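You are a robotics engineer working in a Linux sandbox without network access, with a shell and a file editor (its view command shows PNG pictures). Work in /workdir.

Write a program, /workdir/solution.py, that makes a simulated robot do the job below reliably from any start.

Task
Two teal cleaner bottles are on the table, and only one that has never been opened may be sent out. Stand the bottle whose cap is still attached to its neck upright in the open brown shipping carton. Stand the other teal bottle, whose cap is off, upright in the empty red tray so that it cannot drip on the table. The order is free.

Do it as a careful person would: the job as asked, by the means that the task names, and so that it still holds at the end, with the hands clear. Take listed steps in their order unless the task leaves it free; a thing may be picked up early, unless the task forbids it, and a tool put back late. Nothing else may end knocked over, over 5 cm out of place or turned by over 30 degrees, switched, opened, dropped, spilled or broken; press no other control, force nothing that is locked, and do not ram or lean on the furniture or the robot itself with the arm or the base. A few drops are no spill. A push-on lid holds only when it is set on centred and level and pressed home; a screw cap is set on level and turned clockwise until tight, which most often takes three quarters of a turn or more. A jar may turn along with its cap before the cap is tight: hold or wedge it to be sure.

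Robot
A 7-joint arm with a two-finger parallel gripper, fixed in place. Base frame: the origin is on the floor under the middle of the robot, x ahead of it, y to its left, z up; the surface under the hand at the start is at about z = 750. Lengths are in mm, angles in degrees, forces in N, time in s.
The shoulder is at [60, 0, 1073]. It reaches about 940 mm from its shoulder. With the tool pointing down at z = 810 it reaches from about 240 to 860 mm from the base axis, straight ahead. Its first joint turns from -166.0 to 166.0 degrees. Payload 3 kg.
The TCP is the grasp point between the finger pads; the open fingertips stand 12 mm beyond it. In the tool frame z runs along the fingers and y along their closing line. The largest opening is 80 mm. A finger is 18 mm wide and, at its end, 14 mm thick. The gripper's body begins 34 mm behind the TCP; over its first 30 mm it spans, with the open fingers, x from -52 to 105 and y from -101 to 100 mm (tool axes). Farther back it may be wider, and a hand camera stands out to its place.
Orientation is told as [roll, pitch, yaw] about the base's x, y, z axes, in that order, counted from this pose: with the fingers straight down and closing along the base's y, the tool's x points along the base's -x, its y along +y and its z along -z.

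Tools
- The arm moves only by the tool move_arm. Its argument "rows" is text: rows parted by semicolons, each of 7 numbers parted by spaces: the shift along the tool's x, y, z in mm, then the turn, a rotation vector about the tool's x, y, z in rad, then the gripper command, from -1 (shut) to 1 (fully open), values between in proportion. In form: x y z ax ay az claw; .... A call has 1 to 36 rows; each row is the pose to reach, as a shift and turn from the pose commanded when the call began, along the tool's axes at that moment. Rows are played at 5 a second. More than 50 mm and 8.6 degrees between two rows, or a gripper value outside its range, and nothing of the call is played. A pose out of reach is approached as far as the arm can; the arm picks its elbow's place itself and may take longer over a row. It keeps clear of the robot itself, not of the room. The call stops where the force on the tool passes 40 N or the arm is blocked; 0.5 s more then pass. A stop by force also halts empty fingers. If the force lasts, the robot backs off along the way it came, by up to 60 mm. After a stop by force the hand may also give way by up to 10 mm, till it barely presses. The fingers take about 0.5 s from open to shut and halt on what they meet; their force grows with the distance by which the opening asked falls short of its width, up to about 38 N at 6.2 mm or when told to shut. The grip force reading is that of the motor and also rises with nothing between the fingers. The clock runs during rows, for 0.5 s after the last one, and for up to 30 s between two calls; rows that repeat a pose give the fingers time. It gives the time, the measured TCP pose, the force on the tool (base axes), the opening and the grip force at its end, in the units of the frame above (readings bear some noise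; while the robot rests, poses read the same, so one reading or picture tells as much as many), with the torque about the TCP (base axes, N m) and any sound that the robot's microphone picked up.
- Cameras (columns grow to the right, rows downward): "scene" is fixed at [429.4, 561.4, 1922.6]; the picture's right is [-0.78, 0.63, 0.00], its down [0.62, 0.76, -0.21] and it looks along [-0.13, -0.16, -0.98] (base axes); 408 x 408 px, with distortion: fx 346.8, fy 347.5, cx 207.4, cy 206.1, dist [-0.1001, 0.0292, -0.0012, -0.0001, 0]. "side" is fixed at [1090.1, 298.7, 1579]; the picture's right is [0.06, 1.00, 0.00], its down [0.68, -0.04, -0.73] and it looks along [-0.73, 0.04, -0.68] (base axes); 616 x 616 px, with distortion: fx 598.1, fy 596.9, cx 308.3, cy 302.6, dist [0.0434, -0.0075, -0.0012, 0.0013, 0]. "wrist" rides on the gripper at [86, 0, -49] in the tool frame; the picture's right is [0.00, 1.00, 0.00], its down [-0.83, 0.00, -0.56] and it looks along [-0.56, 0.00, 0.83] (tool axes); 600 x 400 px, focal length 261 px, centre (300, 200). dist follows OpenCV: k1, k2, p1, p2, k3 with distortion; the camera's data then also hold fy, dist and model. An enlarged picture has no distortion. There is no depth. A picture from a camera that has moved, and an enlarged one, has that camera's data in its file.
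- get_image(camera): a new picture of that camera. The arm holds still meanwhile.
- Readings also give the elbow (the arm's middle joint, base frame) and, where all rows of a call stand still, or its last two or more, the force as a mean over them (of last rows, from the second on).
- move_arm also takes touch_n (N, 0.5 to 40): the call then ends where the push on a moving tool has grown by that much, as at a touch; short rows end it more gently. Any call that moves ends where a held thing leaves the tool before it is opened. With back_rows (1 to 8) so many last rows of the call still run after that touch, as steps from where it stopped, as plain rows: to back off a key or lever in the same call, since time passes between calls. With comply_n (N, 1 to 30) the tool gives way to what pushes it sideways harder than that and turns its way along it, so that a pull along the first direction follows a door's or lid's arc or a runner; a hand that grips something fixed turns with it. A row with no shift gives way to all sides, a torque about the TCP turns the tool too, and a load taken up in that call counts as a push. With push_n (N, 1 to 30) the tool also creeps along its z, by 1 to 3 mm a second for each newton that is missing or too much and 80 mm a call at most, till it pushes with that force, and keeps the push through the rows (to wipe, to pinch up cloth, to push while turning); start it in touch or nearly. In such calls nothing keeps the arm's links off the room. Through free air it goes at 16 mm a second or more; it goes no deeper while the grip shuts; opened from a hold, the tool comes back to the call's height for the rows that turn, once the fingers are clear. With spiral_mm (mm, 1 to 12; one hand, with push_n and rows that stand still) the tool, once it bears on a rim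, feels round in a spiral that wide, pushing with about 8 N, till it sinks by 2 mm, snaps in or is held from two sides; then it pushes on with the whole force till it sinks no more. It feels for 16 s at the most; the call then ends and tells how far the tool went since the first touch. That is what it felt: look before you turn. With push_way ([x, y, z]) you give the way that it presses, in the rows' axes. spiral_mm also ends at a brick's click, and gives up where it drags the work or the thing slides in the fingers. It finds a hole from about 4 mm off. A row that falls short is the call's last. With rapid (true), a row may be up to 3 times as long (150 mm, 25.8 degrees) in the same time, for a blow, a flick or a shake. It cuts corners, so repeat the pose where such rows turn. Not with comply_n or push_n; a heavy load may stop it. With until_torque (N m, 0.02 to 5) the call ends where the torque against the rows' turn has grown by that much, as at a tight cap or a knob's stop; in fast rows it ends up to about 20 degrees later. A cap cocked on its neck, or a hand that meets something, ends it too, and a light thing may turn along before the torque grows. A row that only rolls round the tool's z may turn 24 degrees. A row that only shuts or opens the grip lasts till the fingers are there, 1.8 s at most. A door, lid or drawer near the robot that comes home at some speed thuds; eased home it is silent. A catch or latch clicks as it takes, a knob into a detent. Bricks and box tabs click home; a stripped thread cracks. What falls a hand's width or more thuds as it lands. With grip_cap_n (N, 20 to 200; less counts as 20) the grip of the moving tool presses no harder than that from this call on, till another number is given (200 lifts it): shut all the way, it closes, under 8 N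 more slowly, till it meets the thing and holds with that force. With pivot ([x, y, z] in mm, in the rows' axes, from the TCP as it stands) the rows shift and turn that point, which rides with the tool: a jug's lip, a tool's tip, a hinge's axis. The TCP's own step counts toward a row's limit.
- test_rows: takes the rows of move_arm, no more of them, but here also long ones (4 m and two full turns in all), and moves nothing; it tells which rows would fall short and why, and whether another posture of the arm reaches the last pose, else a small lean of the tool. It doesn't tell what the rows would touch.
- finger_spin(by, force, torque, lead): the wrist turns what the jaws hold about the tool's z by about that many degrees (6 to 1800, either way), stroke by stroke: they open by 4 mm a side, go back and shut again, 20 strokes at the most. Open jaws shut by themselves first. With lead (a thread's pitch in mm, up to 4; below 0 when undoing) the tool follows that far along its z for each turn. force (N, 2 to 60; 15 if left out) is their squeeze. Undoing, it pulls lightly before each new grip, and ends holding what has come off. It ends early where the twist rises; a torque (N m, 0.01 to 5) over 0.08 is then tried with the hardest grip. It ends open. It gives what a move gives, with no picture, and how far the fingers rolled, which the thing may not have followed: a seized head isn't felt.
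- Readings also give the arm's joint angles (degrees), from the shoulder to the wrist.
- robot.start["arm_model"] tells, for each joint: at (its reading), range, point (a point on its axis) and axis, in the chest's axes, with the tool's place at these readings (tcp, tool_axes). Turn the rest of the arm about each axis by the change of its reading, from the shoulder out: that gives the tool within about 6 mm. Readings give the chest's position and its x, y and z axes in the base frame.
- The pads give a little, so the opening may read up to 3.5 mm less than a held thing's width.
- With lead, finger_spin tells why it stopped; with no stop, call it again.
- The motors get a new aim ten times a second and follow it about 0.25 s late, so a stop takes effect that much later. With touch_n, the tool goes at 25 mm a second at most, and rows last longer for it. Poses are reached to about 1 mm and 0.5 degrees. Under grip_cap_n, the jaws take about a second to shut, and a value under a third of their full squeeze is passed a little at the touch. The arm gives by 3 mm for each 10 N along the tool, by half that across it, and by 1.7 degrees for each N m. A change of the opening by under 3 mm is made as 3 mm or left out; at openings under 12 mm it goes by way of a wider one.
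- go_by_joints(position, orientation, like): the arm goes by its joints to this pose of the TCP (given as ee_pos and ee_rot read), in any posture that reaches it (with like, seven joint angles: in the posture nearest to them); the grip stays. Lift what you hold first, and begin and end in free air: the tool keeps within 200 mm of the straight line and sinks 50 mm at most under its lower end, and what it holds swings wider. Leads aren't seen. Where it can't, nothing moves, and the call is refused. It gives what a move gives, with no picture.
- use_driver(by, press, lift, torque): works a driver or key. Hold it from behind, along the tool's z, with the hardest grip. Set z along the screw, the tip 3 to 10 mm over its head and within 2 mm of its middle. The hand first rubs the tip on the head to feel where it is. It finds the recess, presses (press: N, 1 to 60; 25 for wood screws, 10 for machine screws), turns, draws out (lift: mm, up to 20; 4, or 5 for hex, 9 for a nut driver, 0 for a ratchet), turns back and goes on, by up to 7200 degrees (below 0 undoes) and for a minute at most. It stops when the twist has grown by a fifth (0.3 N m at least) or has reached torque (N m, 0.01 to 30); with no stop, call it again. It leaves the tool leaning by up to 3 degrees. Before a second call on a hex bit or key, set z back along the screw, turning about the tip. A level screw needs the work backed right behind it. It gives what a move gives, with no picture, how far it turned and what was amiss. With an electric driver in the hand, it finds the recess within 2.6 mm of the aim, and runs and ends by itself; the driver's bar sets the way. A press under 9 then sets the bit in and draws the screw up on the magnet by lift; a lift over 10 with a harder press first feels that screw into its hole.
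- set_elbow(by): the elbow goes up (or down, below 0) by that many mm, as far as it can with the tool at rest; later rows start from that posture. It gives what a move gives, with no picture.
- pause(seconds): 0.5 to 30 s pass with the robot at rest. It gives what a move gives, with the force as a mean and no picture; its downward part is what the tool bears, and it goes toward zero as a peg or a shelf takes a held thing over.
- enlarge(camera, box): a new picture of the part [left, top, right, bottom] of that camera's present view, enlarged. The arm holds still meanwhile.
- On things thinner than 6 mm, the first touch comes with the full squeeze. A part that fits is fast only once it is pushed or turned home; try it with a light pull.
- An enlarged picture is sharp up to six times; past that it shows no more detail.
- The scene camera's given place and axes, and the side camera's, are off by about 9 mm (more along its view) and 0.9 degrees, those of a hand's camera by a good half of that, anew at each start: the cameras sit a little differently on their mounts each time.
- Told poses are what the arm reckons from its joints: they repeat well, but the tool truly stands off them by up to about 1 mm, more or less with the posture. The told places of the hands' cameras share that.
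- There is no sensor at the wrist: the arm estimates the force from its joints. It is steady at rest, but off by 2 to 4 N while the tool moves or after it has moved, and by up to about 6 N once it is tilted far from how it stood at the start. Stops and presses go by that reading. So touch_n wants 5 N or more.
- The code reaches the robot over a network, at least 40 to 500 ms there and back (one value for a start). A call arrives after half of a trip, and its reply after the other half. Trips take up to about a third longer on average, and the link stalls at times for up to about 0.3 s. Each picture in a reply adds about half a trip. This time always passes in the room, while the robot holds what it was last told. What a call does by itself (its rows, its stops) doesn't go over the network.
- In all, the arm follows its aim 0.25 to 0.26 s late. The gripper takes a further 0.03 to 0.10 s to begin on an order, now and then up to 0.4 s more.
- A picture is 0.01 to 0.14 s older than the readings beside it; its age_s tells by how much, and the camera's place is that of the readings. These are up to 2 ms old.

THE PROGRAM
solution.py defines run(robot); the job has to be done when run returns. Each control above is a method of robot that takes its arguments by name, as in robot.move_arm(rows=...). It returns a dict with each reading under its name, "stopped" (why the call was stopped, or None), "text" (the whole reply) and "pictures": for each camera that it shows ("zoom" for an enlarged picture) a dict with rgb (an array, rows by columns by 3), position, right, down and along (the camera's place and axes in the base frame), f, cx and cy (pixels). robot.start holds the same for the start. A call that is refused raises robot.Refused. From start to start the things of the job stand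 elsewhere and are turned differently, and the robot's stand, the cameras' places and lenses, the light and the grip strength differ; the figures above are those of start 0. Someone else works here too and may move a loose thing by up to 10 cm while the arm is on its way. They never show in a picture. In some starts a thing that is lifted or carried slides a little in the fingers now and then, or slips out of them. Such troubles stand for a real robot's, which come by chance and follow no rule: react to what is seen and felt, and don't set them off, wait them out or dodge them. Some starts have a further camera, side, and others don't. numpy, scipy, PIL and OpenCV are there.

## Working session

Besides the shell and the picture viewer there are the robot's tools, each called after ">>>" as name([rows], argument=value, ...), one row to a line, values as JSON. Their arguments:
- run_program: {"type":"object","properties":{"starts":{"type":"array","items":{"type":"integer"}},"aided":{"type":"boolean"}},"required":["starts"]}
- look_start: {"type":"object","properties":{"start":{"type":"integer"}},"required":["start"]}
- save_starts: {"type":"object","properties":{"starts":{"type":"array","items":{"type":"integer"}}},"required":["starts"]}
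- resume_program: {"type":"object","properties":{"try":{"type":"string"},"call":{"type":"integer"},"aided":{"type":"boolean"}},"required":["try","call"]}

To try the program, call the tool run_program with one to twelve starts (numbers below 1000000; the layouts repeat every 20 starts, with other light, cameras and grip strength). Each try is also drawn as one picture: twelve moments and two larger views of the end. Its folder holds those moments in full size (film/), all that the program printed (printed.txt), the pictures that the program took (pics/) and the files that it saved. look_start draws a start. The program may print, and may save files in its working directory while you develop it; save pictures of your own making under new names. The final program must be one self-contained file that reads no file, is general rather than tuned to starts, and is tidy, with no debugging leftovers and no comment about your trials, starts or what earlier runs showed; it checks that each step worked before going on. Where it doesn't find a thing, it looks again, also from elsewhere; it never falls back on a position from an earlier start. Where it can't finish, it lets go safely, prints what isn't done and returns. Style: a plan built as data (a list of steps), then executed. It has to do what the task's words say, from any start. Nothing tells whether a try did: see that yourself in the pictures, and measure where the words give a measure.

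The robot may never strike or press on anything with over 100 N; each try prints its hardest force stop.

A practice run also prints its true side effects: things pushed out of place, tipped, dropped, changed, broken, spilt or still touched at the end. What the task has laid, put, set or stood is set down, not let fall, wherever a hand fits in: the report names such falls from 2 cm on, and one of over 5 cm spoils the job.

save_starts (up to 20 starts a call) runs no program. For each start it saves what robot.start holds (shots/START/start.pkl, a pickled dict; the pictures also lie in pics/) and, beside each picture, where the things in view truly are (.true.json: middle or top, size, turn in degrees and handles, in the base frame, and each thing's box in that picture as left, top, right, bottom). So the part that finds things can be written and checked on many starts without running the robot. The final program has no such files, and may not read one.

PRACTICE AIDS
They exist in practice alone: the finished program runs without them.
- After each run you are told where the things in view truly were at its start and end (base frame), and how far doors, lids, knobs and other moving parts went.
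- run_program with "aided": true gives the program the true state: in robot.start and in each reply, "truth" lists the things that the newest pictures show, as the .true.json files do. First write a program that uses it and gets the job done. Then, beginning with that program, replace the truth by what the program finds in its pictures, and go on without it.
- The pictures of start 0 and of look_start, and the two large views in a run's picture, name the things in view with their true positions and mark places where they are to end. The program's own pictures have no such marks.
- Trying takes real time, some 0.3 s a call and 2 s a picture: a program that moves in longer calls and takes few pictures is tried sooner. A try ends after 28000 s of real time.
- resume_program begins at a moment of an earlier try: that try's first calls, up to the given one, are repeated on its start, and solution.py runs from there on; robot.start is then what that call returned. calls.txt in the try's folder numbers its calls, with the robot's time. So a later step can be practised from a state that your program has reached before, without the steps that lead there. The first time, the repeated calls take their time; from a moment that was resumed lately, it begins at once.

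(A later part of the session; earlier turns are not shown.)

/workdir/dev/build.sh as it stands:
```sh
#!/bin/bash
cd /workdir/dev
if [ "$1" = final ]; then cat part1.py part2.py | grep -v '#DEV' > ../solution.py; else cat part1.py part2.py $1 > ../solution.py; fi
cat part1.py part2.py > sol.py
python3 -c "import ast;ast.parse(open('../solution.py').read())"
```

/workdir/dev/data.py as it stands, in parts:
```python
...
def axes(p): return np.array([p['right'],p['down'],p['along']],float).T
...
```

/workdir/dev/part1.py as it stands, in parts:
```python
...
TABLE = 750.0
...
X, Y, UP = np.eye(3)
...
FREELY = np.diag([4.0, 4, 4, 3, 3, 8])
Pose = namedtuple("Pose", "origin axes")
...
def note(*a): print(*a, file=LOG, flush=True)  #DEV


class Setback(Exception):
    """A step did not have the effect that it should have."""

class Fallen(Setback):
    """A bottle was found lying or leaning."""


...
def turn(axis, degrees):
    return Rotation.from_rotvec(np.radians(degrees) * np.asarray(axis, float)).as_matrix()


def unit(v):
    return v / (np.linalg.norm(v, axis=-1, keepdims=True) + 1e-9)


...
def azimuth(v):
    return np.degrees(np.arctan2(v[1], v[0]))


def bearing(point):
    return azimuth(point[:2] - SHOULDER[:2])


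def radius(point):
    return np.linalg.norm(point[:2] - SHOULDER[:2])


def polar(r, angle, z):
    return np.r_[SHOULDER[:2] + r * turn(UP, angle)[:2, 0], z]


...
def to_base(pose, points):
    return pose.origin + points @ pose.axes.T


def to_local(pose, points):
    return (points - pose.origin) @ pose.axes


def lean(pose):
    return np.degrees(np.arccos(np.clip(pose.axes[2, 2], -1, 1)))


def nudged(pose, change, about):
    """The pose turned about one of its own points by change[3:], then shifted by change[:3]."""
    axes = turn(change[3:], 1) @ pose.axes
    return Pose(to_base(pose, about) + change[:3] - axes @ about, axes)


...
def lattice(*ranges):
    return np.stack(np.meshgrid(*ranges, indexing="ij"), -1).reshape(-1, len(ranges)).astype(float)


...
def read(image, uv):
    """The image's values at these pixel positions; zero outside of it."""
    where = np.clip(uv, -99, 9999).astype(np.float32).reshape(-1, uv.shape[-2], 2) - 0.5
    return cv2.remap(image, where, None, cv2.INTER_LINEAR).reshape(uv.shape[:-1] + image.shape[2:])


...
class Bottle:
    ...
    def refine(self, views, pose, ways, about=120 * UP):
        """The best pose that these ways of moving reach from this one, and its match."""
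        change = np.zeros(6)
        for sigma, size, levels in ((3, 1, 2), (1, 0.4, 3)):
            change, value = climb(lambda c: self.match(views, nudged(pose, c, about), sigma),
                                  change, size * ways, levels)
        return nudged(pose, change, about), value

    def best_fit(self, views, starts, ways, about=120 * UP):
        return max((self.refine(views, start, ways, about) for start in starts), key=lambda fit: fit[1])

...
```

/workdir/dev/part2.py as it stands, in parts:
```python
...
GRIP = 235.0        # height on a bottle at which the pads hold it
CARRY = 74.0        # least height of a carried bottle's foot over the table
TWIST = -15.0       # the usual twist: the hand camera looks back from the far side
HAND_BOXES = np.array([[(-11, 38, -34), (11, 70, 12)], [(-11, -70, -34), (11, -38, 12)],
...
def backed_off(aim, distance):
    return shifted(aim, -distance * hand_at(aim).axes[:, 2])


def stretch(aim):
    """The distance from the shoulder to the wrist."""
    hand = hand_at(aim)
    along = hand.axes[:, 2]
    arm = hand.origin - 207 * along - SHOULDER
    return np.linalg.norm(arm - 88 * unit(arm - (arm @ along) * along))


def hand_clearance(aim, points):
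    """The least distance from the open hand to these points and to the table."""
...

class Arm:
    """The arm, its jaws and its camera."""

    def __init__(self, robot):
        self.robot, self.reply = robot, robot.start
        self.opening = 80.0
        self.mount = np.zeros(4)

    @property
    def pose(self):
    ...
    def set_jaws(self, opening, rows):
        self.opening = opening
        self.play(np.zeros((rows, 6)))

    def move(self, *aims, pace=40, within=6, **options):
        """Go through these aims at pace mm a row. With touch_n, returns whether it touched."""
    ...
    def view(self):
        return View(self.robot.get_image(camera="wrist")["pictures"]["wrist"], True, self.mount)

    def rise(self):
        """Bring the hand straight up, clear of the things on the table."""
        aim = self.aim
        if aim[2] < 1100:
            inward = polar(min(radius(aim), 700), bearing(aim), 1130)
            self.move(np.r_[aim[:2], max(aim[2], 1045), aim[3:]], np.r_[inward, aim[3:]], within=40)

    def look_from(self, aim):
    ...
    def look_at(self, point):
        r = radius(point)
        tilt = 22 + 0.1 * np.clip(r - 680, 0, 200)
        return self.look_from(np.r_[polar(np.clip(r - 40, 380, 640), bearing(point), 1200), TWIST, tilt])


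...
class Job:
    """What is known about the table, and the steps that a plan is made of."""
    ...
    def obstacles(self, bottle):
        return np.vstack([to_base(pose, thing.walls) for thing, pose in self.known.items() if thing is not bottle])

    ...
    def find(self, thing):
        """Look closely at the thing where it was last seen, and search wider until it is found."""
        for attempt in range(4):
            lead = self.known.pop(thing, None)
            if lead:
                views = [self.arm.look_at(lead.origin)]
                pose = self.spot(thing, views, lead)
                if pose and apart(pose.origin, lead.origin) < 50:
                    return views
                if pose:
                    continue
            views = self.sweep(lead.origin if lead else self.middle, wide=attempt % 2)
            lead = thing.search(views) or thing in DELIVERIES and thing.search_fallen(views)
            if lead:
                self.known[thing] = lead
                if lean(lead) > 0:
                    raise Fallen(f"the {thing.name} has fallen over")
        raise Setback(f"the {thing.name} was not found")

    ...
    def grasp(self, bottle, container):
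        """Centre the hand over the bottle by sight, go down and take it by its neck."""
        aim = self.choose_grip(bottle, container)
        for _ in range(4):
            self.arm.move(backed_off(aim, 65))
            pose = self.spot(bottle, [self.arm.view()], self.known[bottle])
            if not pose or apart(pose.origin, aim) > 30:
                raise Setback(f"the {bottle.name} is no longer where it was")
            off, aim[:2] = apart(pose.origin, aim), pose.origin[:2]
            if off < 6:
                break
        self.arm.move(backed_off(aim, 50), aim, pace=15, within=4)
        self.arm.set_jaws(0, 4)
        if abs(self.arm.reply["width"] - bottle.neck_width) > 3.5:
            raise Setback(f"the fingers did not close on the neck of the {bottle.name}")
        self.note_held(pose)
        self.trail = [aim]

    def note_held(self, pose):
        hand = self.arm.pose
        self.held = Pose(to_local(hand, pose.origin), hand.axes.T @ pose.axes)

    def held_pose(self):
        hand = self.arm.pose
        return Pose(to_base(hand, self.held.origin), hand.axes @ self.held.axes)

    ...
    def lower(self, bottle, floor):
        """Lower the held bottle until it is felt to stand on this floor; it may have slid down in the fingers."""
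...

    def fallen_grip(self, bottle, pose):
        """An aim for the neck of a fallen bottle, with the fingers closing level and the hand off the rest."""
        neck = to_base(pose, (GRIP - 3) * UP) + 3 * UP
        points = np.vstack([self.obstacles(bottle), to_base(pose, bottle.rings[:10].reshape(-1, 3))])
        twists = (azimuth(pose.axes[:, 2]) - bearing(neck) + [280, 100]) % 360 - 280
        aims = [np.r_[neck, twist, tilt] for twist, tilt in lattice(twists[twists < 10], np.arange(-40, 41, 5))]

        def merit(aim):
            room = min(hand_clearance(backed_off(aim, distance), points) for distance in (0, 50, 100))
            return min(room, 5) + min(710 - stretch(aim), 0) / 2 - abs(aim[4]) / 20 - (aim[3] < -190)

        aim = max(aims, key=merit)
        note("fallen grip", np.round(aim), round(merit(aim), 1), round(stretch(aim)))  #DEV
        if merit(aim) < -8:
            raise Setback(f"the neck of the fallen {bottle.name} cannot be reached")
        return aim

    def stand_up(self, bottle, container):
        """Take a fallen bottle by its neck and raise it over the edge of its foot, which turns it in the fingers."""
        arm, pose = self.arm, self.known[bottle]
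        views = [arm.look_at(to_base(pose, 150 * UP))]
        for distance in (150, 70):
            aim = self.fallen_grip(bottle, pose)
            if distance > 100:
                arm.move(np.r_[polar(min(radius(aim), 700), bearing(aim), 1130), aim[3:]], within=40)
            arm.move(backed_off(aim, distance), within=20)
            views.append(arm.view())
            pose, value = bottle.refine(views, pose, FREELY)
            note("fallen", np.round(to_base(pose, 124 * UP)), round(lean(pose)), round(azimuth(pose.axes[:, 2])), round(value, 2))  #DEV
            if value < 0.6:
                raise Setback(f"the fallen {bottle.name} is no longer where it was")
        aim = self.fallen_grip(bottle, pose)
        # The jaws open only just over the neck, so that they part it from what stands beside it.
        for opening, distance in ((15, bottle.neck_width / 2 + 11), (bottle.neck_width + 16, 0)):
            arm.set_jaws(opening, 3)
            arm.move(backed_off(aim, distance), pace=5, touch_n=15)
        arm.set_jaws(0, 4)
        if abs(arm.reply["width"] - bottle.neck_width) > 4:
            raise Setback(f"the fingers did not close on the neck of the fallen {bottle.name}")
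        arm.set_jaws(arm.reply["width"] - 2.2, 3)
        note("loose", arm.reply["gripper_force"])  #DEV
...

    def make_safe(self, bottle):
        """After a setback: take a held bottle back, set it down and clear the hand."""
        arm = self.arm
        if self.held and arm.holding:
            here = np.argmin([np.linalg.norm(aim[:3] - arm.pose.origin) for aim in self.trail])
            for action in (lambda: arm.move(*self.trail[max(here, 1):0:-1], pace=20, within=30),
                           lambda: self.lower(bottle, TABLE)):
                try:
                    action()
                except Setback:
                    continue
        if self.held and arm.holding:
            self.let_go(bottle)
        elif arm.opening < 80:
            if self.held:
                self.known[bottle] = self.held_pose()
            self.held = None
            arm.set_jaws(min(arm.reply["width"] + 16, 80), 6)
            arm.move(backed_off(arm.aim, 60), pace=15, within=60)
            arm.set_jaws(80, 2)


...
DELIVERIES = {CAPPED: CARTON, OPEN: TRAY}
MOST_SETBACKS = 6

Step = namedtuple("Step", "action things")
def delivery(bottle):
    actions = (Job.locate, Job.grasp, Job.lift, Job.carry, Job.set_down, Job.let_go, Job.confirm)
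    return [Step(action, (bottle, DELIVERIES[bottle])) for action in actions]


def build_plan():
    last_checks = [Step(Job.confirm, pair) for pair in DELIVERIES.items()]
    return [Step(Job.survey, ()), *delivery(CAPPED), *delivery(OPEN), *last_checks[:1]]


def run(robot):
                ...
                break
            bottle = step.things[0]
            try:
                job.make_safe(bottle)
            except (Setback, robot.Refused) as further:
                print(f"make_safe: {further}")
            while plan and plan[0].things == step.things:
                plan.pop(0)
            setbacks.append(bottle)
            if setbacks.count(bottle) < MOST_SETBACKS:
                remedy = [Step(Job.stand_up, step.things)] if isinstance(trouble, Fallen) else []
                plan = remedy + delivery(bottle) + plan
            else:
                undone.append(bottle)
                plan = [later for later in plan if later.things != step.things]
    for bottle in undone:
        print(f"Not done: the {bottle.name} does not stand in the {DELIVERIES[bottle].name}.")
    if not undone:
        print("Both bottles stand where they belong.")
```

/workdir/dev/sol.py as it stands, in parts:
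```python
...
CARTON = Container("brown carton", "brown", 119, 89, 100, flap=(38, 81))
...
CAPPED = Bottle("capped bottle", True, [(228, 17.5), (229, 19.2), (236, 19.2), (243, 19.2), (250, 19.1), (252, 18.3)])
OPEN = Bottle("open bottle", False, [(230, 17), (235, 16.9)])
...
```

```bash
cd /workdir/dev; cp part2.py part2_v38.py; python3 - <<'EOF'
import re
s=open('part2.py').read()
a=s.index("    def fallen_grip(self, bottle, pose):")
b=s.index("    def make_safe(self, bottle):")
new='''    def fallen_grip(self, bottle, pose):
        """An aim for the neck of a fallen bottle, with the fingers closing level and the hand off the rest."""
        neck, others = to_base(pose, GRIP * UP) + 2 * UP, self.obstacles(bottle)
        points = np.vstack([others, to_base(pose, bottle.rings[:10].reshape(-1, 3))])
        twists = (azimuth(pose.axes[:, 2]) - bearing(neck) + [280, 100]) % 360 - 280
        aims = [np.r_[neck, twist, tilt] for twist, tilt in lattice(twists[twists < 15], np.arange(-40, 41, 5))]

        def merit(aim):
            way, pivot = raising(bottle, pose, aim)
            room = min([hand_clearance(backed_off(aim, distance), points) for distance in (0, 50, 100)]
                       + [hand_clearance(later, others) for later in way[3::4]])
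            return min(room, 5) + min(710 - stretch(aim), 0) / 2 - abs(aim[4]) / 20 - max(pivot - 25, 0) / 10

        aim = max(aims, key=merit)
        note("fallen grip", np.round(aim), round(merit(aim), 1), round(stretch(aim)), round(raising(bottle, pose, aim)[1]))  #DEV
        if merit(aim) < -10:
            raise DeadEnd(f"the neck of the fallen {bottle.name} cannot be reached")
        return aim

    def grasp_fallen(self, bottle, container):
        """Come down on the neck of a fallen bottle, looking on the way, and take it."""
        arm, pose = self.arm, self.known[bottle]
        views = [arm.look_at(to_base(pose, 150 * UP))]
        aim = self.fallen_grip(bottle, pose)
        arm.move(np.r_[polar(min(radius(aim), 700), bearing(aim), 1130), aim[3:]], within=40)
        for distance in (150, 70):
            arm.move(backed_off(aim, distance), within=20)
            views.append(arm.view())
            pose, value = bottle.refine(views, pose, FREELY)
            note("fallen", np.round(to_base(pose, 124 * UP)), round(lean(pose)), round(azimuth(pose.axes[:, 2])), round(value, 2))  #DEV
            if value < 0.6:
                raise Setback(f"the fallen {bottle.name} is no longer where it was")
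            aim = self.fallen_grip(bottle, pose)
        # The jaws open only just over the neck, so that they part it from what stands beside it.
        for opening, distance in ((15, bottle.neck_width / 2 + 11), (bottle.neck_width + 16, 0)):
            arm.set_jaws(opening, 3)
            arm.move(backed_off(aim, distance), pace=5, touch_n=15)
        self.close_on(bottle, pose)

    def stand_up(self, bottle, container):
        """Raise the held bottle until it is seen to hang upright, and set it down where its foot is."""
        arm, pose = self.arm, self.held_pose()
        for _ in range(3):
            arm.move(*raising(bottle, pose, arm.aim)[0], pace=12, within=15)
            self.trail = [arm.aim]
            upright = turn(unit(np.cross(pose.axes[:, 2], UP)), lean(pose)) @ pose.axes
            upright = Pose(arm.pose.origin - GRIP * UP, upright)
            starts = [nudged(upright, np.r_[0, 0, 0, lag * arm.pose.axes[:, 1]], GRIP * UP) for lag in (0, -12, 12, -28, 28)]
            pose, value = bottle.best_fit([arm.view()], starts, FREELY / 2, about=GRIP * UP)
            note("raised", np.round(to_base(pose, 124 * UP)), round(lean(pose), 1), round(value, 2), np.round(to_local(pose, arm.pose.origin)), [(t["centre"], t["tilt"]) for t in arm.robot.get_image(camera="wrist").get("truth") or [] if t["name"] == "cleaner bottle"])  #DEV
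            if value < 0.5:
                raise Setback(f"the {bottle.name} is not seen in the fingers")
            self.note_held(pose)
            if lean(pose) < 4:
                return self.lower(bottle, TABLE)
        raise Setback(f"the {bottle.name} does not come upright")

'''
s=s[:a]+new+s[b:]
s=s.replace('''        self.arm.set_jaws(0, 4)
        if abs(self.arm.reply["width"] - bottle.neck_width) > 3.5:
            raise Setback(f"the fingers did not close on the neck of the {bottle.name}")
        self.note_held(pose)
        self.trail = [aim]
''','''        self.close_on(bottle, pose)

    def close_on(self, bottle, pose):
        self.arm.set_jaws(0, 4)
        if abs(self.arm.reply["width"] - bottle.neck_width) > 3.5:
            raise Setback(f"the fingers did not close on the neck of the {bottle.name}")
        self.note_held(pose)
        self.trail = [self.arm.aim]
''')
s=s.replace('''class Arm:
    """The arm''','''def raising(bottle, pose, aim):
    """Aims that turn a held bottle upright about the lowest point of its foot and lift it a little.

    The hand turns with the bottle as far as it can. Before that, the bottle's weight has to
    turn it in the fingers by an angle that is also returned.
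    """
    hinge, heading = unit(np.cross(pose.axes[:, 2], UP)), bearing(aim) + aim[3]
    edge = min(bottle.rings[0], key=lambda point: point @ pose.axes[2])
    sense = -hinge @ turn(UP, heading)[:, 1]
    pivot = max(abs(aim[4] + sense * lean(pose)) - max(MOST_TILT, abs(aim[4]) + 15), 0)
    aims = []
    for share in np.linspace(0, 1, 17)[1:]:
        angle = share * lean(pose)
        point = to_base(nudged(pose, np.r_[0, 0, 10 * share ** 3, angle * hinge], edge), to_local(pose, aim[:3]))
        aims.append(np.r_[point, heading - bearing(point), aim[4] + sense * max(angle - pivot, 0)])
    return aims, pivot


class Arm:
    """The arm''')
s=s.replace('''TWIST = -15.0  ''','''MOST_TILT = 60.0    # how far from straight down the fingers are made to point
TWIST = -15.0  ''')
s=s.replace('''            inward = polar(min(radius(aim), 700), bearing(aim), 1130)
            self.move(np.r_[aim[:2], max(aim[2], 1045), aim[3:]], np.r_[inward, aim[3:]], within=40)
''','''            above = np.r_[aim[:2], max(aim[2], 1040 + abs(aim[4])), aim[3:]]
            handy = polar(np.clip(radius(aim), 420, 700), bearing(aim), 1130)
            self.move(above, np.r_[handy, aim[3], np.clip(aim[4], -10, 30)], within=40)
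''')
s=s.replace('''remedy = [Step(Job.stand_up, step.things)] if isinstance(trouble, Fallen) else []''','''remedy = righting(bottle) if isinstance(trouble, Fallen) else []''')
s=s.replace('''def build_plan():''','''def righting(bottle):
    return [Step(action, (bottle, DELIVERIES[bottle])) for action in (Job.grasp_fallen, Job.stand_up, Job.let_go)]


def build_plan():''')
s=s.replace("MOST_SETBACKS = 6","MOST_SETBACKS = 12")
s=s.replace('''            setbacks.append(bottle)
''','''            setbacks += [bottle] * (4 if isinstance(trouble, DeadEnd) else 1)
''')
s=s.replace('''raise Setback(f"the {thing.name} was not found")''','''raise DeadEnd(f"the {thing.name} was not found")''')
open('part2.py','w').write(s)
p=open('part1.py').read()
p=p.replace('''class Fallen(Setback):''','''class DeadEnd(Setback):
    """A setback that trying again will hardly cure."""


class Fallen(Setback):''')
open('part1.py','w').write(p)
EOF
./build.sh; grep -n "let_go" part2.py
```

```text
390:    def let_go(self, bottle, container=None):
499:            self.let_go(bottle)
518:    actions = (Job.locate, Job.grasp, Job.lift, Job.carry, Job.set_down, Job.let_go, Job.confirm)
523:    return [Step(action, (bottle, DELIVERIES[bottle])) for action in (Job.grasp_fallen, Job.stand_up, Job.let_go)]
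```

>>> resume_program(try="038_start3", call=22, aided=true)

```text
start 3: the program ran to its end; ended at 139 s after 63 calls; force stops 0; side effects: floor cleaner tipped; floor cleaner was dropped, not set down; picture: runs/040_start3/film.png
truly, at the start (base frame, mm): cleaner bottle middle [313.0, 414.0, 874.0], turned -33.0 degrees; shipping carton top [600.0, 188.0, 752.0], turned 34.0 degrees; cleaner bottle middle [343.0, 586.0, 874.0], turned -58.0 degrees; outgoing post tray top [80.0, 752.0, 752.0], turned -132.0 degrees; lid middle [313.0, 414.0, 989.0], turned -33.0 degrees; shipping carton back flap middle [541.0, 276.0, 891.0], turned to 115.0 degrees (shut 0.0, open 130.0); shipping carton middle [600.0, 187.0, 800.0], turned 34.0 degrees; paper roll middle [438.0, 658.0, 778.0], turned -135.0 degrees; report middle [594.0, 552.0, 760.0], turned -133.0 degrees; report middle [594.0, 552.0, 753.0], turned -135.0 degrees; shipping carton front flap middle [660.0, 99.0, 891.0], turned to 115.0 degrees (shut 0.0, open 130.0); lid middle [283.0, 707.0, 762.0], turned -135.0 degrees
truly, at the end (base frame, mm): cleaner bottle middle [451.0, 497.0, 781.0], turned 8.0 degrees; shipping carton top [600.0, 188.0, 752.0], turned 34.0 degrees; cleaner bottle middle [81.0, 754.0, 878.0], turned -32.0 degrees; outgoing post tray top [80.0, 752.0, 752.0], turned -132.0 degrees
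truly, parts that move: shipping carton back flap turns from 0 (shut) to 130 (open) degrees: 115 at the start, 115 to 115 on the way, 115 at the end; shipping carton front flap turns from 0 (shut) to 130 (open) degrees: 115 at the start, 115 to 115 on the way, 115 at the end; heavy stapler lever turns from 0 (shut) to 32 (open) degrees: -0 at the start, -0 to -0 on the way, -0 at the end; postal scale tare key slides from 0 (shut) to 3 (open) mm: -0 at the start, -0 to -0 on the way, -0 at the end
locate: the capped bottle has fallen over
grasp_fallen: the neck of the fallen capped bottle cannot be reached
locate: the capped bottle has fallen over
grasp_fallen: the neck of the fallen capped bottle cannot be reached
locate: the capped bottle has fallen over
grasp_fallen: the neck of the fallen capped bottle cannot be reached
Not done: the capped bottle does not stand in the brown carton.
```

```bash
cd /workdir; grep -v "match\|fallen?" runs/040_start3/log.txt | cut -c1-220 | sed -n 1,40p; cat dev/pics.py
```

```text
== survey []
   45.2 [266.7, 477.7, 1248.7, -15.1, 33.9] F [0.2, -2.4, -0.6] w 79.9 9  
   47.5 [449.5, 344.4, 1249.5, -15.2, 33.8] F [1.0, 0.1, 0.2] w 79.9 7  
   50.0 [558.7, 147.4, 1249.7, -15.0, 34.0] F [-0.3, 0.2, -1.1] w 79.9 7  
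mount [-0.75   0.625 -4.125  0.   ] 0.90038645
== locate ['capped bottle', 'brown carton']
   55.2 [562.3, 173.5, 1199.6, -14.9, 22.0] F [-1.5, -0.6, -0.6] w 79.9 4  
brown carton [603. 189.  34.] [1.   0.59 0.98]
   58.6 [267.1, 477.3, 1249.3, -14.9, 34.2] F [0.7, -0.8, -0.3] w 79.9 12  
   60.9 [449.0, 344.1, 1248.8, -14.9, 33.9] F [0.0, -1.3, 0.1] w 79.9 7  
   63.1 [557.7, 147.5, 1251.1, -15.1, 34.2] F [1.3, 0.1, 0.0] w 79.9 7  
!! the capped bottle has fallen over
== grasp_fallen ['capped bottle', 'brown carton']
   68.4 [425.5, 492.2, 1199.7, -15.4, 21.6] F [2.0, -0.7, 0.2] w 79.9 11  
fallen grip [ 439.  608.  782. -141.  -35.] -37.8 568 66
!! the neck of the fallen capped bottle cannot be reached
== locate ['capped bottle', 'brown carton']
   71.6 [566.5, 175.5, 1199.7, -14.4, 22.3] F [0.7, 1.1, -1.2] w 79.9 10  
brown carton [603. 188.  34.] [1.   0.6  0.98]
   73.9 [438.2, 348.4, 1200.2, -15.4, 22.0] F [0.9, 0.2, 0.1] w 79.9 7  
   76.5 [257.3, 480.9, 1250.5, -15.0, 33.9] F [0.8, -1.8, -0.7] w 79.9 7  
   78.8 [442.9, 352.1, 1249.5, -15.0, 33.9] F [-0.3, -0.3, -1.5] w 79.9 7  
   81.1 [556.1, 157.7, 1250.2, -14.5, 34.3] F [0.8, 1.6, 0.4] w 79.9 7  
!! the capped bottle has fallen over
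== grasp_fallen ['capped bottle', 'brown carton']
   86.5 [426.5, 501.9, 1199.2, -15.1, 21.5] F [1.2, 0.8, 0.1] w 79.9 11  
fallen grip [ 437.  617.  773. -141.   20.] -41.1 700 16
!! the neck of the fallen capped bottle cannot be reached
== locate ['capped bottle', 'brown carton']
   89.7 [564.0, 173.8, 1199.8, -14.8, 22.1] F [1.1, 0.7, -0.6] w 79.9 10  
brown carton [603. 189.  34.] [1.   0.59 0.97]
   92.0 [439.0, 358.1, 1198.8, -15.5, 22.0] F [0.8, -0.1, 1.8] w 79.9 7  
   94.5 [250.9, 482.7, 1250.8, -15.1, 34.0] F [0.4, -0.9, -0.9] w 79.9 7  
   96.8 [439.4, 357.6, 1250.4, -14.4, 33.9] F [0.0, 0.1, -0.5] w 79.9 7  
   99.1 [552.6, 163.0, 1250.6, -15.3, 34.4] F [0.8, -0.6, -1.0] w 79.9 7  
!! the capped bottle has fallen over
== grasp_fallen ['capped bottle', 'brown carton']
   104.3 [424.4, 493.1, 1200.0, -14.9, 21.9] F [0.2, 0.2, -0.2] w 79.9 10  
fallen grip [ 438.  609.  781. -141.  -35.] -38.7 570 66
!! the neck of the fallen capped bottle cannot be reached
import json,re,numpy as np,cv2
from sol import *
def mount_of(run):
    for l in open(f'../runs/{run}/log.txt'):
        if l.startswith('mount'): return np.array(l[l.index('[')+1:l.index(']')].split(),float)
def pic(run,n,cam='wrist'):
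    j=json.load(open(f'../runs/{run}/pics/{n:03d}_{cam}.json'))
    j['rgb']=cv2.imread(f'../runs/{run}/pics/{n:03d}_{cam}.png')[...,::-1].copy()
    return j
def view(run,n,mount=None):
    return View(pic(run,n),True,mount_of(run) if mount is None else mount)
```

```bash
cd /workdir/dev; python3 - <<'EOF'
s=open('part2.py').read()
old=s[s.index("            if setbacks.count(bottle) < MOST_SETBACKS:"):s.index("    for bottle in undone:")]
new='''            if setbacks.count(bottle) >= MOST_SETBACKS:
                undone.append(bottle)
                plan = [later for later in plan if later.things != step.things]
            elif isinstance(trouble, DeadEnd):
                plan = plan + delivery(bottle)
            elif isinstance(trouble, Fallen):
                plan = righting(bottle) + delivery(bottle) + plan
            else:
                plan = delivery(bottle) + plan
'''
s=s.replace(old,new)
s=s.replace('''    last_checks = [Step(Job.confirm, pair) for pair in DELIVERIES.items()]
    return [Step(Job.survey, ()), *delivery(CAPPED), *delivery(OPEN), *last_checks[:1]]
''','''    return [Step(Job.survey, ()), *delivery(CAPPED), *delivery(OPEN), Step(Job.confirm, (CAPPED, CARTON))]
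''')
open('part2.py','w').write(s)
EOF
./build.sh
```

```text
(no output)
```

>>> resume_program(try="038_start3", call=22, aided=true)

```text
start 3: the program ran to its end; ended at 442 s after 240 calls; force stops 0; side effects: none; picture: runs/041_start3/film.png
truly, at the start (base frame, mm): cleaner bottle middle [313.0, 414.0, 874.0], turned -33.0 degrees; shipping carton top [600.0, 188.0, 752.0], turned 34.0 degrees; cleaner bottle middle [343.0, 586.0, 874.0], turned -58.0 degrees; outgoing post tray top [80.0, 752.0, 752.0], turned -132.0 degrees; lid middle [313.0, 414.0, 989.0], turned -33.0 degrees; shipping carton back flap middle [541.0, 276.0, 891.0], turned to 115.0 degrees (shut 0.0, open 130.0); shipping carton middle [600.0, 187.0, 800.0], turned 34.0 degrees; paper roll middle [438.0, 658.0, 778.0], turned -135.0 degrees; report middle [594.0, 552.0, 760.0], turned -133.0 degrees; report middle [594.0, 552.0, 753.0], turned -135.0 degrees; shipping carton front flap middle [660.0, 99.0, 891.0], turned to 115.0 degrees (shut 0.0, open 130.0); lid middle [283.0, 707.0, 762.0], turned -135.0 degrees
truly, at the end (base frame, mm): cleaner bottle middle [471.0, 292.0, 874.0], turned 8.0 degrees; shipping carton top [600.0, 187.0, 752.0], turned 34.0 degrees; cleaner bottle middle [82.0, 754.0, 878.0], turned -31.0 degrees; outgoing post tray top [80.0, 752.0, 752.0], turned -132.0 degrees; lid middle [471.0, 292.0, 989.0], turned 8.0 degrees; shipping carton back flap middle [543.0, 273.0, 892.0], turned to 109.0 degrees (shut 0.0, open 130.0); shipping carton front flap middle [660.0, 99.0, 891.0], turned to 115.0 degrees (shut 0.0, open 130.0); shipping carton middle [600.0, 187.0, 800.0], turned 34.0 degrees; ink pad middle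 [728.0, 361.0, 756.0], turned -45.0 degrees; report middle [595.0, 552.0, 760.0], turned -133.0 degrees; report middle [594.0, 552.0, 753.0], turned -135.0 degrees; rubber stamp middle [749.0, 467.0, 786.0], turned -45.0 degrees
truly, parts that move: shipping carton back flap turns from 0 (shut) to 130 (open) degrees: 115 at the start, 109 to 115 on the way, 109 at the end; shipping carton front flap turns from 0 (shut) to 130 (open) degrees: 115 at the start, 115 to 115 on the way, 115 at the end; heavy stapler lever turns from 0 (shut) to 32 (open) degrees: -0 at the start, -0 to -0 on the way, -0 at the end; postal scale tare key slides from 0 (shut) to 3 (open) mm: -0 at the start, -0 to -0 on the way, -0 at the end; hole punch lever turns from 0 (shut) to 34 (open) degrees: -0 at the start, -0 to -0 on the way, -0 at the end; hole punch chad tray slides from 0 (shut) to 120 (open) mm: 0 at the start, 0 to 0 on the way, 0 at the end; adding machine zero key slides from 0 (shut) to 3 (open) mm: -0 at the start, -0 to -0 on the way, -0 at the end
locate: the capped bottle has fallen over
grasp_fallen: the neck of the fallen capped bottle cannot be reached
lift: the bottle slipped out of the fingers
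lift: the open bottle has slid in the fingers
lift: the bottle slipped out of the fingers
lift: the bottle slipped out of the fingers
confirm: the capped bottle has fallen over
lift: the bottle slipped out of the fingers
carry: the brown carton is no longer where it was
carry: the brown carton is no longer where it was
carry: the brown carton is no longer where it was
carry: the brown carton is no longer where it was
carry: the brown carton is no longer where it was
Not done: the capped bottle does not stand in the brown carton.
```

```bash
cd /workdir; grep -v "match\|fallen?" runs/041_start3/log.txt | cut -c1-200 | awk '/== confirm .*capped/{f=1} f' | sed -n 1,130p
```

```text
== confirm ['capped bottle', 'brown carton']
   192.3 [436.8, 346.8, 1201.5, -15.3, 22.1] F [-0.5, -0.5, 0.7] w 79.9 13  
   194.7 [257.8, 481.2, 1250.9, -15.0, 34.3] F [-0.2, -1.8, -0.7] w 79.9 7  
   197.0 [443.4, 351.4, 1249.5, -14.8, 33.7] F [-0.5, -1.3, 0.1] w 79.9 7  
   199.3 [555.6, 156.5, 1249.7, -15.1, 34.2] F [0.2, -1.0, -1.3] w 79.9 7  
!! the capped bottle has fallen over
== grasp_fallen ['capped bottle', 'brown carton']
   204.4 [424.3, 491.4, 1199.3, -15.2, 21.9] F [0.8, -0.9, 0.5] w 79.9 11  
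fallen grip [ 439.  608.  782. -141.    5.] -1.2 648 26
   209.8 [430.8, 593.7, 1130.0, -141.2, 5.1] F [0.4, 0.9, 0.1] w 79.9 22  
   211.8 [438.1, 621.2, 931.8, -140.9, 4.9] F [0.0, 0.3, -0.3] w 79.9 7  
fallen [451. 495. 780.] 91 97 1.02
fallen grip [ 438.  605.  780. -141.    5.] -3.9 645 26
   213.6 [436.6, 611.2, 850.2, -141.4, 5.1] F [-0.2, 0.9, -0.1] w 79.9 4  
fallen [451. 494. 784.] 91 97 1.1
fallen grip [ 438.  605.  784. -141.    5.] -1.4 644 26
   215.7 [436.7, 611.2, 850.3, -141.4, 5.1] F [-0.2, 0.9, -0.1] w 15.1 3  
   218.1 [438.1, 607.2, 813.7, -141.1, 5.0] F [0.0, -0.8, -0.3] w 15.1 9  
   219.6 [438.1, 607.2, 813.7, -141.1, 5.0] F [0.0, -0.7, -0.3] w 54.0 3  
   221.8 [437.6, 604.2, 783.4, -141.4, 5.0] F [0.8, 0.1, -1.3] w 54.0 8  
   223.5 [437.7, 604.3, 783.6, -141.4, 5.0] F [0.8, 0.0, -1.3] w 38.3 4  
== stand_up ['capped bottle', 'brown carton']
   230.7 [468.5, 341.0, 1002.3, -123.4, -60.0] F [4.1, -4.4, -3.9] w 38.6 33  
raised [471. 317. 894.] 12.8 0.57 [ -0.   0. 235.] [([471.0, 321.0, 896.0], 13), ([82.0, 754.0, 878.0], 0)]
   233.3 [473.8, 288.0, 1013.0, -118.4, -72.6] F [2.2, -4.7, -4.1] w 38.6 6  
raised [475. 288. 902.] 0.1 0.59 [ -1.   0. 235.] [([474.0, 291.0, 904.0], 1), ([82.0, 754.0, 878.0], 0)]
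   237.1 [474.5, 288.4, 982.6, -118.4, -73.1] F [2.3, -6.8, -1.1] w 38.6 15 stopped in row 12: the force on the tool changed by as much as was ask 
== let_go ['capped bottle', 'brown carton']
   238.6 [474.5, 288.5, 982.7, -118.5, -72.6] F [2.3, -6.4, -1.1] w 44.6 4  
   239.8 [474.5, 288.5, 982.7, -118.5, -72.6] F [2.4, -6.3, -1.0] w 79.9 2  
let go [-2.5  0.1  0.4] 0.48
   242.0 [481.9, 221.4, 1003.3, -118.2, -72.8] F [2.9, -5.1, -1.4] w 79.9 6  
== locate ['capped bottle', 'brown carton']
   245.6 [481.7, 221.3, 1129.8, -118.2, -10.1] F [0.6, -0.8, -0.2] w 79.9 15  
   249.9 [565.3, 176.2, 1200.3, -14.9, 22.0] F [-0.3, -0.1, -1.1] w 79.9 18  
brown carton [603. 189.  34.] [0.96 0.48 0.96]
   251.8 [441.1, 266.5, 1200.4, -15.0, 21.9] F [-0.1, 1.3, -0.9] w 79.9 5  
== grasp ['capped bottle', 'brown carton']
   253.8 [475.7, 291.9, 1049.4, -15.2, 0.0] F [0.0, -0.5, 0.4] w 79.9 5  
   256.0 [474.1, 290.9, 985.4, -15.2, 0.1] F [-0.5, 0.3, -0.6] w 79.9 6  
   257.8 [474.2, 291.0, 985.4, -15.2, 0.1] F [-0.5, 0.4, -0.3] w 39.7 4  
== lift ['capped bottle', 'brown carton']
   260.2 [474.1, 291.0, 1053.2, -15.2, 0.2] F [-1.3, -1.5, -0.9] w 0.0 11 stopped in row 10: the held thing left the tool; the commanded pose is 
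!! the bottle slipped out of the fingers
   262.2 [474.2, 291.0, 1052.9, -15.2, 0.1] F [-1.2, -1.6, -1.6] w 15.9 6  
   264.1 [473.9, 290.8, 1113.6, -15.2, 0.1] F [-0.9, -0.6, -0.8] w 15.9 6  
   265.5 [473.9, 290.8, 1113.5, -15.2, 0.1] F [-1.0, -0.6, -0.9] w 79.9 2  
== locate ['capped bottle', 'brown carton']
   267.4 [565.3, 175.5, 1199.6, -14.7, 22.0] F [-0.2, 0.7, -0.5] w 79.9 6  
brown carton [603. 189.  34.] [0.96 0.49 0.98]
   269.3 [442.1, 268.9, 1199.4, -15.4, 22.2] F [-1.4, -0.5, -1.5] w 79.9 5  
== grasp ['capped bottle', 'brown carton']
   271.3 [474.9, 290.6, 1049.8, -14.9, -0.2] F [-0.2, -0.1, -0.1] w 79.9 5  
   273.4 [474.2, 289.3, 985.4, -14.9, 0.1] F [-1.3, -0.8, -1.9] w 79.9 6  
   275.1 [474.2, 289.3, 985.5, -14.9, 0.1] F [-1.4, -0.5, -1.9] w 39.7 4  
== lift ['capped bottle', 'brown carton']
   277.9 [473.7, 288.9, 1058.9, -14.9, 0.1] F [-0.6, -0.6, -3.4] w 39.7 11  
held [7.7 4.1 1.2] 2.2 0.98
brown carton [604. 185.  34.] [0.34 0.51 0.93]
== carry ['capped bottle', 'brown carton']
   282.9 [603.6, 187.1, 1087.1, -15.0, -0.2] F [-0.8, 0.0, -2.3] w 39.7 19  
held [2.9 0.1 1.4] 0.8 1.33
brown carton [602. 189.  34.] [0.62 0.4  0.91]
brown carton [602. 189.  34.] [0.62 0.4  0.91]
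brown carton [605. 188.  32.] [0.61 0.33 0.89]
!! the brown carton is no longer where it was
   289.0 [474.0, 289.7, 1059.0, -15.0, 0.2] F [0.1, 0.1, -3.0] w 39.7 19  
   290.5 [474.0, 289.4, 1020.5, -15.0, 0.4] F [-0.5, 1.3, -2.6] w 39.7 4  
   294.1 [474.5, 290.1, 985.5, -15.0, 0.4] F [1.0, 0.7, -1.2] w 39.7 17 stopped in row 15: the force on the tool changed by as much as was ask 
   295.8 [473.4, 290.1, 985.4, -15.1, 0.3] F [0.8, 0.3, 1.0] w 44.6 4  
   297.0 [473.5, 289.2, 985.8, -15.0, 0.3] F [1.3, 0.1, 1.1] w 79.7 2  
let go [ 0.4 -3.   0.7] 0.92
   299.2 [473.0, 290.1, 1055.5, -15.1, 0.2] F [0.1, -1.0, -1.1] w 79.7 6  
== locate ['capped bottle', 'brown carton']
   300.4 [473.4, 289.6, 1130.2, -15.0, 0.3] F [1.3, 0.2, -0.3] w 79.7 3  
   302.3 [565.7, 175.7, 1200.4, -14.9, 22.0] F [-0.6, -0.2, -2.5] w 79.7 6  
brown carton [603. 189.  34.] [0.96 0.49 0.98]
   304.2 [442.1, 269.8, 1199.2, -15.1, 22.1] F [-1.2, 0.1, 0.1] w 79.7 5  
== grasp ['capped bottle', 'brown carton']
   306.4 [474.1, 293.7, 1049.5, -15.2, -0.1] F [-0.6, -1.0, 0.3] w 79.7 5  
   308.5 [473.9, 290.9, 985.3, -15.0, -0.0] F [0.2, -1.7, -1.6] w 79.7 6  
   310.4 [473.8, 291.0, 985.3, -15.0, -0.0] F [0.1, -1.6, -1.5] w 39.7 4  
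== lift ['capped bottle', 'brown carton']
   313.2 [474.5, 291.6, 1059.3, -15.0, -0.0] F [0.9, 0.9, -4.3] w 39.7 11  
held [ 8.9 -1.1  0.3] 2.9 0.94
brown carton [604. 185.  34.] [0.35 0.49 0.94]
== carry ['capped bottle', 'brown carton']
   318.5 [603.1, 189.1, 1079.3, -14.6, -0.2] F [-0.7, 0.4, -2.8] w 39.7 20  
held [ 3.7 -2.1  0.1] 1.8 1.02
brown carton [602. 189.  34.] [0.63 0.39 0.82]
brown carton [602. 189.  34.] [0.63 0.39 0.82]
brown carton [602. 188.  33.] [0.62 0.38 0.87]
!! the brown carton is no longer where it was
   324.9 [473.9, 291.9, 1060.0, -15.4, 0.1] F [-0.5, -1.3, -3.6] w 39.7 20  
   326.3 [474.0, 291.9, 1020.2, -15.4, 0.1] F [1.5, 1.0, -3.5] w 39.7 4  
   329.7 [473.9, 292.0, 985.3, -15.4, -0.1] F [-0.6, -0.7, -2.1] w 39.7 17 stopped in row 14: the force on the tool changed by as much as was ask 
   331.3 [473.8, 291.2, 985.4, -15.3, -0.1] F [-0.5, -0.7, 0.3] w 44.6 4  
   332.6 [473.8, 291.2, 985.4, -15.3, -0.1] F [-0.7, -0.7, 0.2] w 79.7 2  
let go [-1.  -0.2  0.4] 0.88
   334.8 [473.4, 291.2, 1055.8, -15.4, 0.1] F [-0.5, 0.3, -1.6] w 79.7 6  
== locate ['capped bottle', 'brown carton']
   336.0 [473.3, 291.4, 1129.9, -15.4, 0.1] F [-0.4, -1.0, 0.3] w 79.7 3  
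   337.8 [565.8, 175.7, 1199.2, -15.0, 22.1] F [-0.5, 1.1, 0.7] w 79.7 6  
brown carton [603. 189.  34.] [0.96 0.49 0.98]
   339.7 [441.2, 267.5, 1200.1, -14.8, 22.0] F [-0.5, 0.1, -0.3] w 79.7 5  
== grasp ['capped bottle', 'brown carton']
   341.8 [474.8, 293.6, 1050.4, -15.3, -0.3] F [-1.5, 0.5, -0.8] w 79.7 5  
   344.0 [474.4, 291.2, 984.6, -15.1, 0.1] F [0.4, 0.0, -0.6] w 79.7 6  
   345.8 [474.4, 291.2, 984.7, -15.1, 0.1] F [0.4, 0.4, -0.4] w 39.7 4  
== lift ['capped bottle', 'brown carton']
   348.7 [474.3, 290.8, 1058.8, -15.1, 0.1] F [0.4, 0.0, -3.7] w 39.7 11  
held [7.5 4.  0.2] 2.6 0.95
brown carton [604. 185.  34.] [0.35 0.5  0.92]
== carry ['capped bottle', 'brown carton']
   353.9 [604.0, 188.9, 1079.4, -14.8, 0.4] F [0.0, 0.0, -2.8] w 39.7 20  
held [4.  1.3 0.5] 1.7 1.09
brown carton [602. 188.  33.] [0.63 0.41 0.91]
brown carton [602. 188.  33.] [0.63 0.41 0.91]
brown carton [606. 189.  32.] [0.62 0.33 0.87]
!! the brown carton is no longer where it was
   360.4 [473.9, 291.3, 1059.7, -15.3, -0.1] F [-0.2, -0.6, -2.7] w 39.7 20  
   361.8 [474.4, 291.3, 1018.9, -15.3, -0.1] F [-0.4, 0.7, -4.0] w 39.7 4  
   365.4 [474.1, 291.1, 984.8, -15.3, -0.1] F [-0.1, -0.2, -4.1] w 39.7 17 stopped in row 15: the force on the tool changed by as much as was ask 
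   367.0 [474.1, 291.1, 984.8, -15.3, -0.1] F [-0.1, 0.3, -1.4] w 44.6 4  
   368.3 [474.1, 291.2, 984.8, -15.3, -0.3] F [-0.1, 0.2, -1.9] w 79.7 2  
let go [-3.4 -2.3 -0.2] 0.85
   370.4 [474.2, 291.0, 1054.9, -15.4, -0.1] F [-0.7, -0.4, -1.8] w 79.7 6  
== locate ['capped bottle', 'brown carton']
   371.7 [474.0, 290.8, 1129.6, -15.3, -0.1] F [0.4, -0.3, -1.2] w 79.7 3  
   373.5 [566.3, 175.7, 1201.0, -14.9, 22.0] F [-1.7, 0.7, -1.0] w 79.7 6  
```

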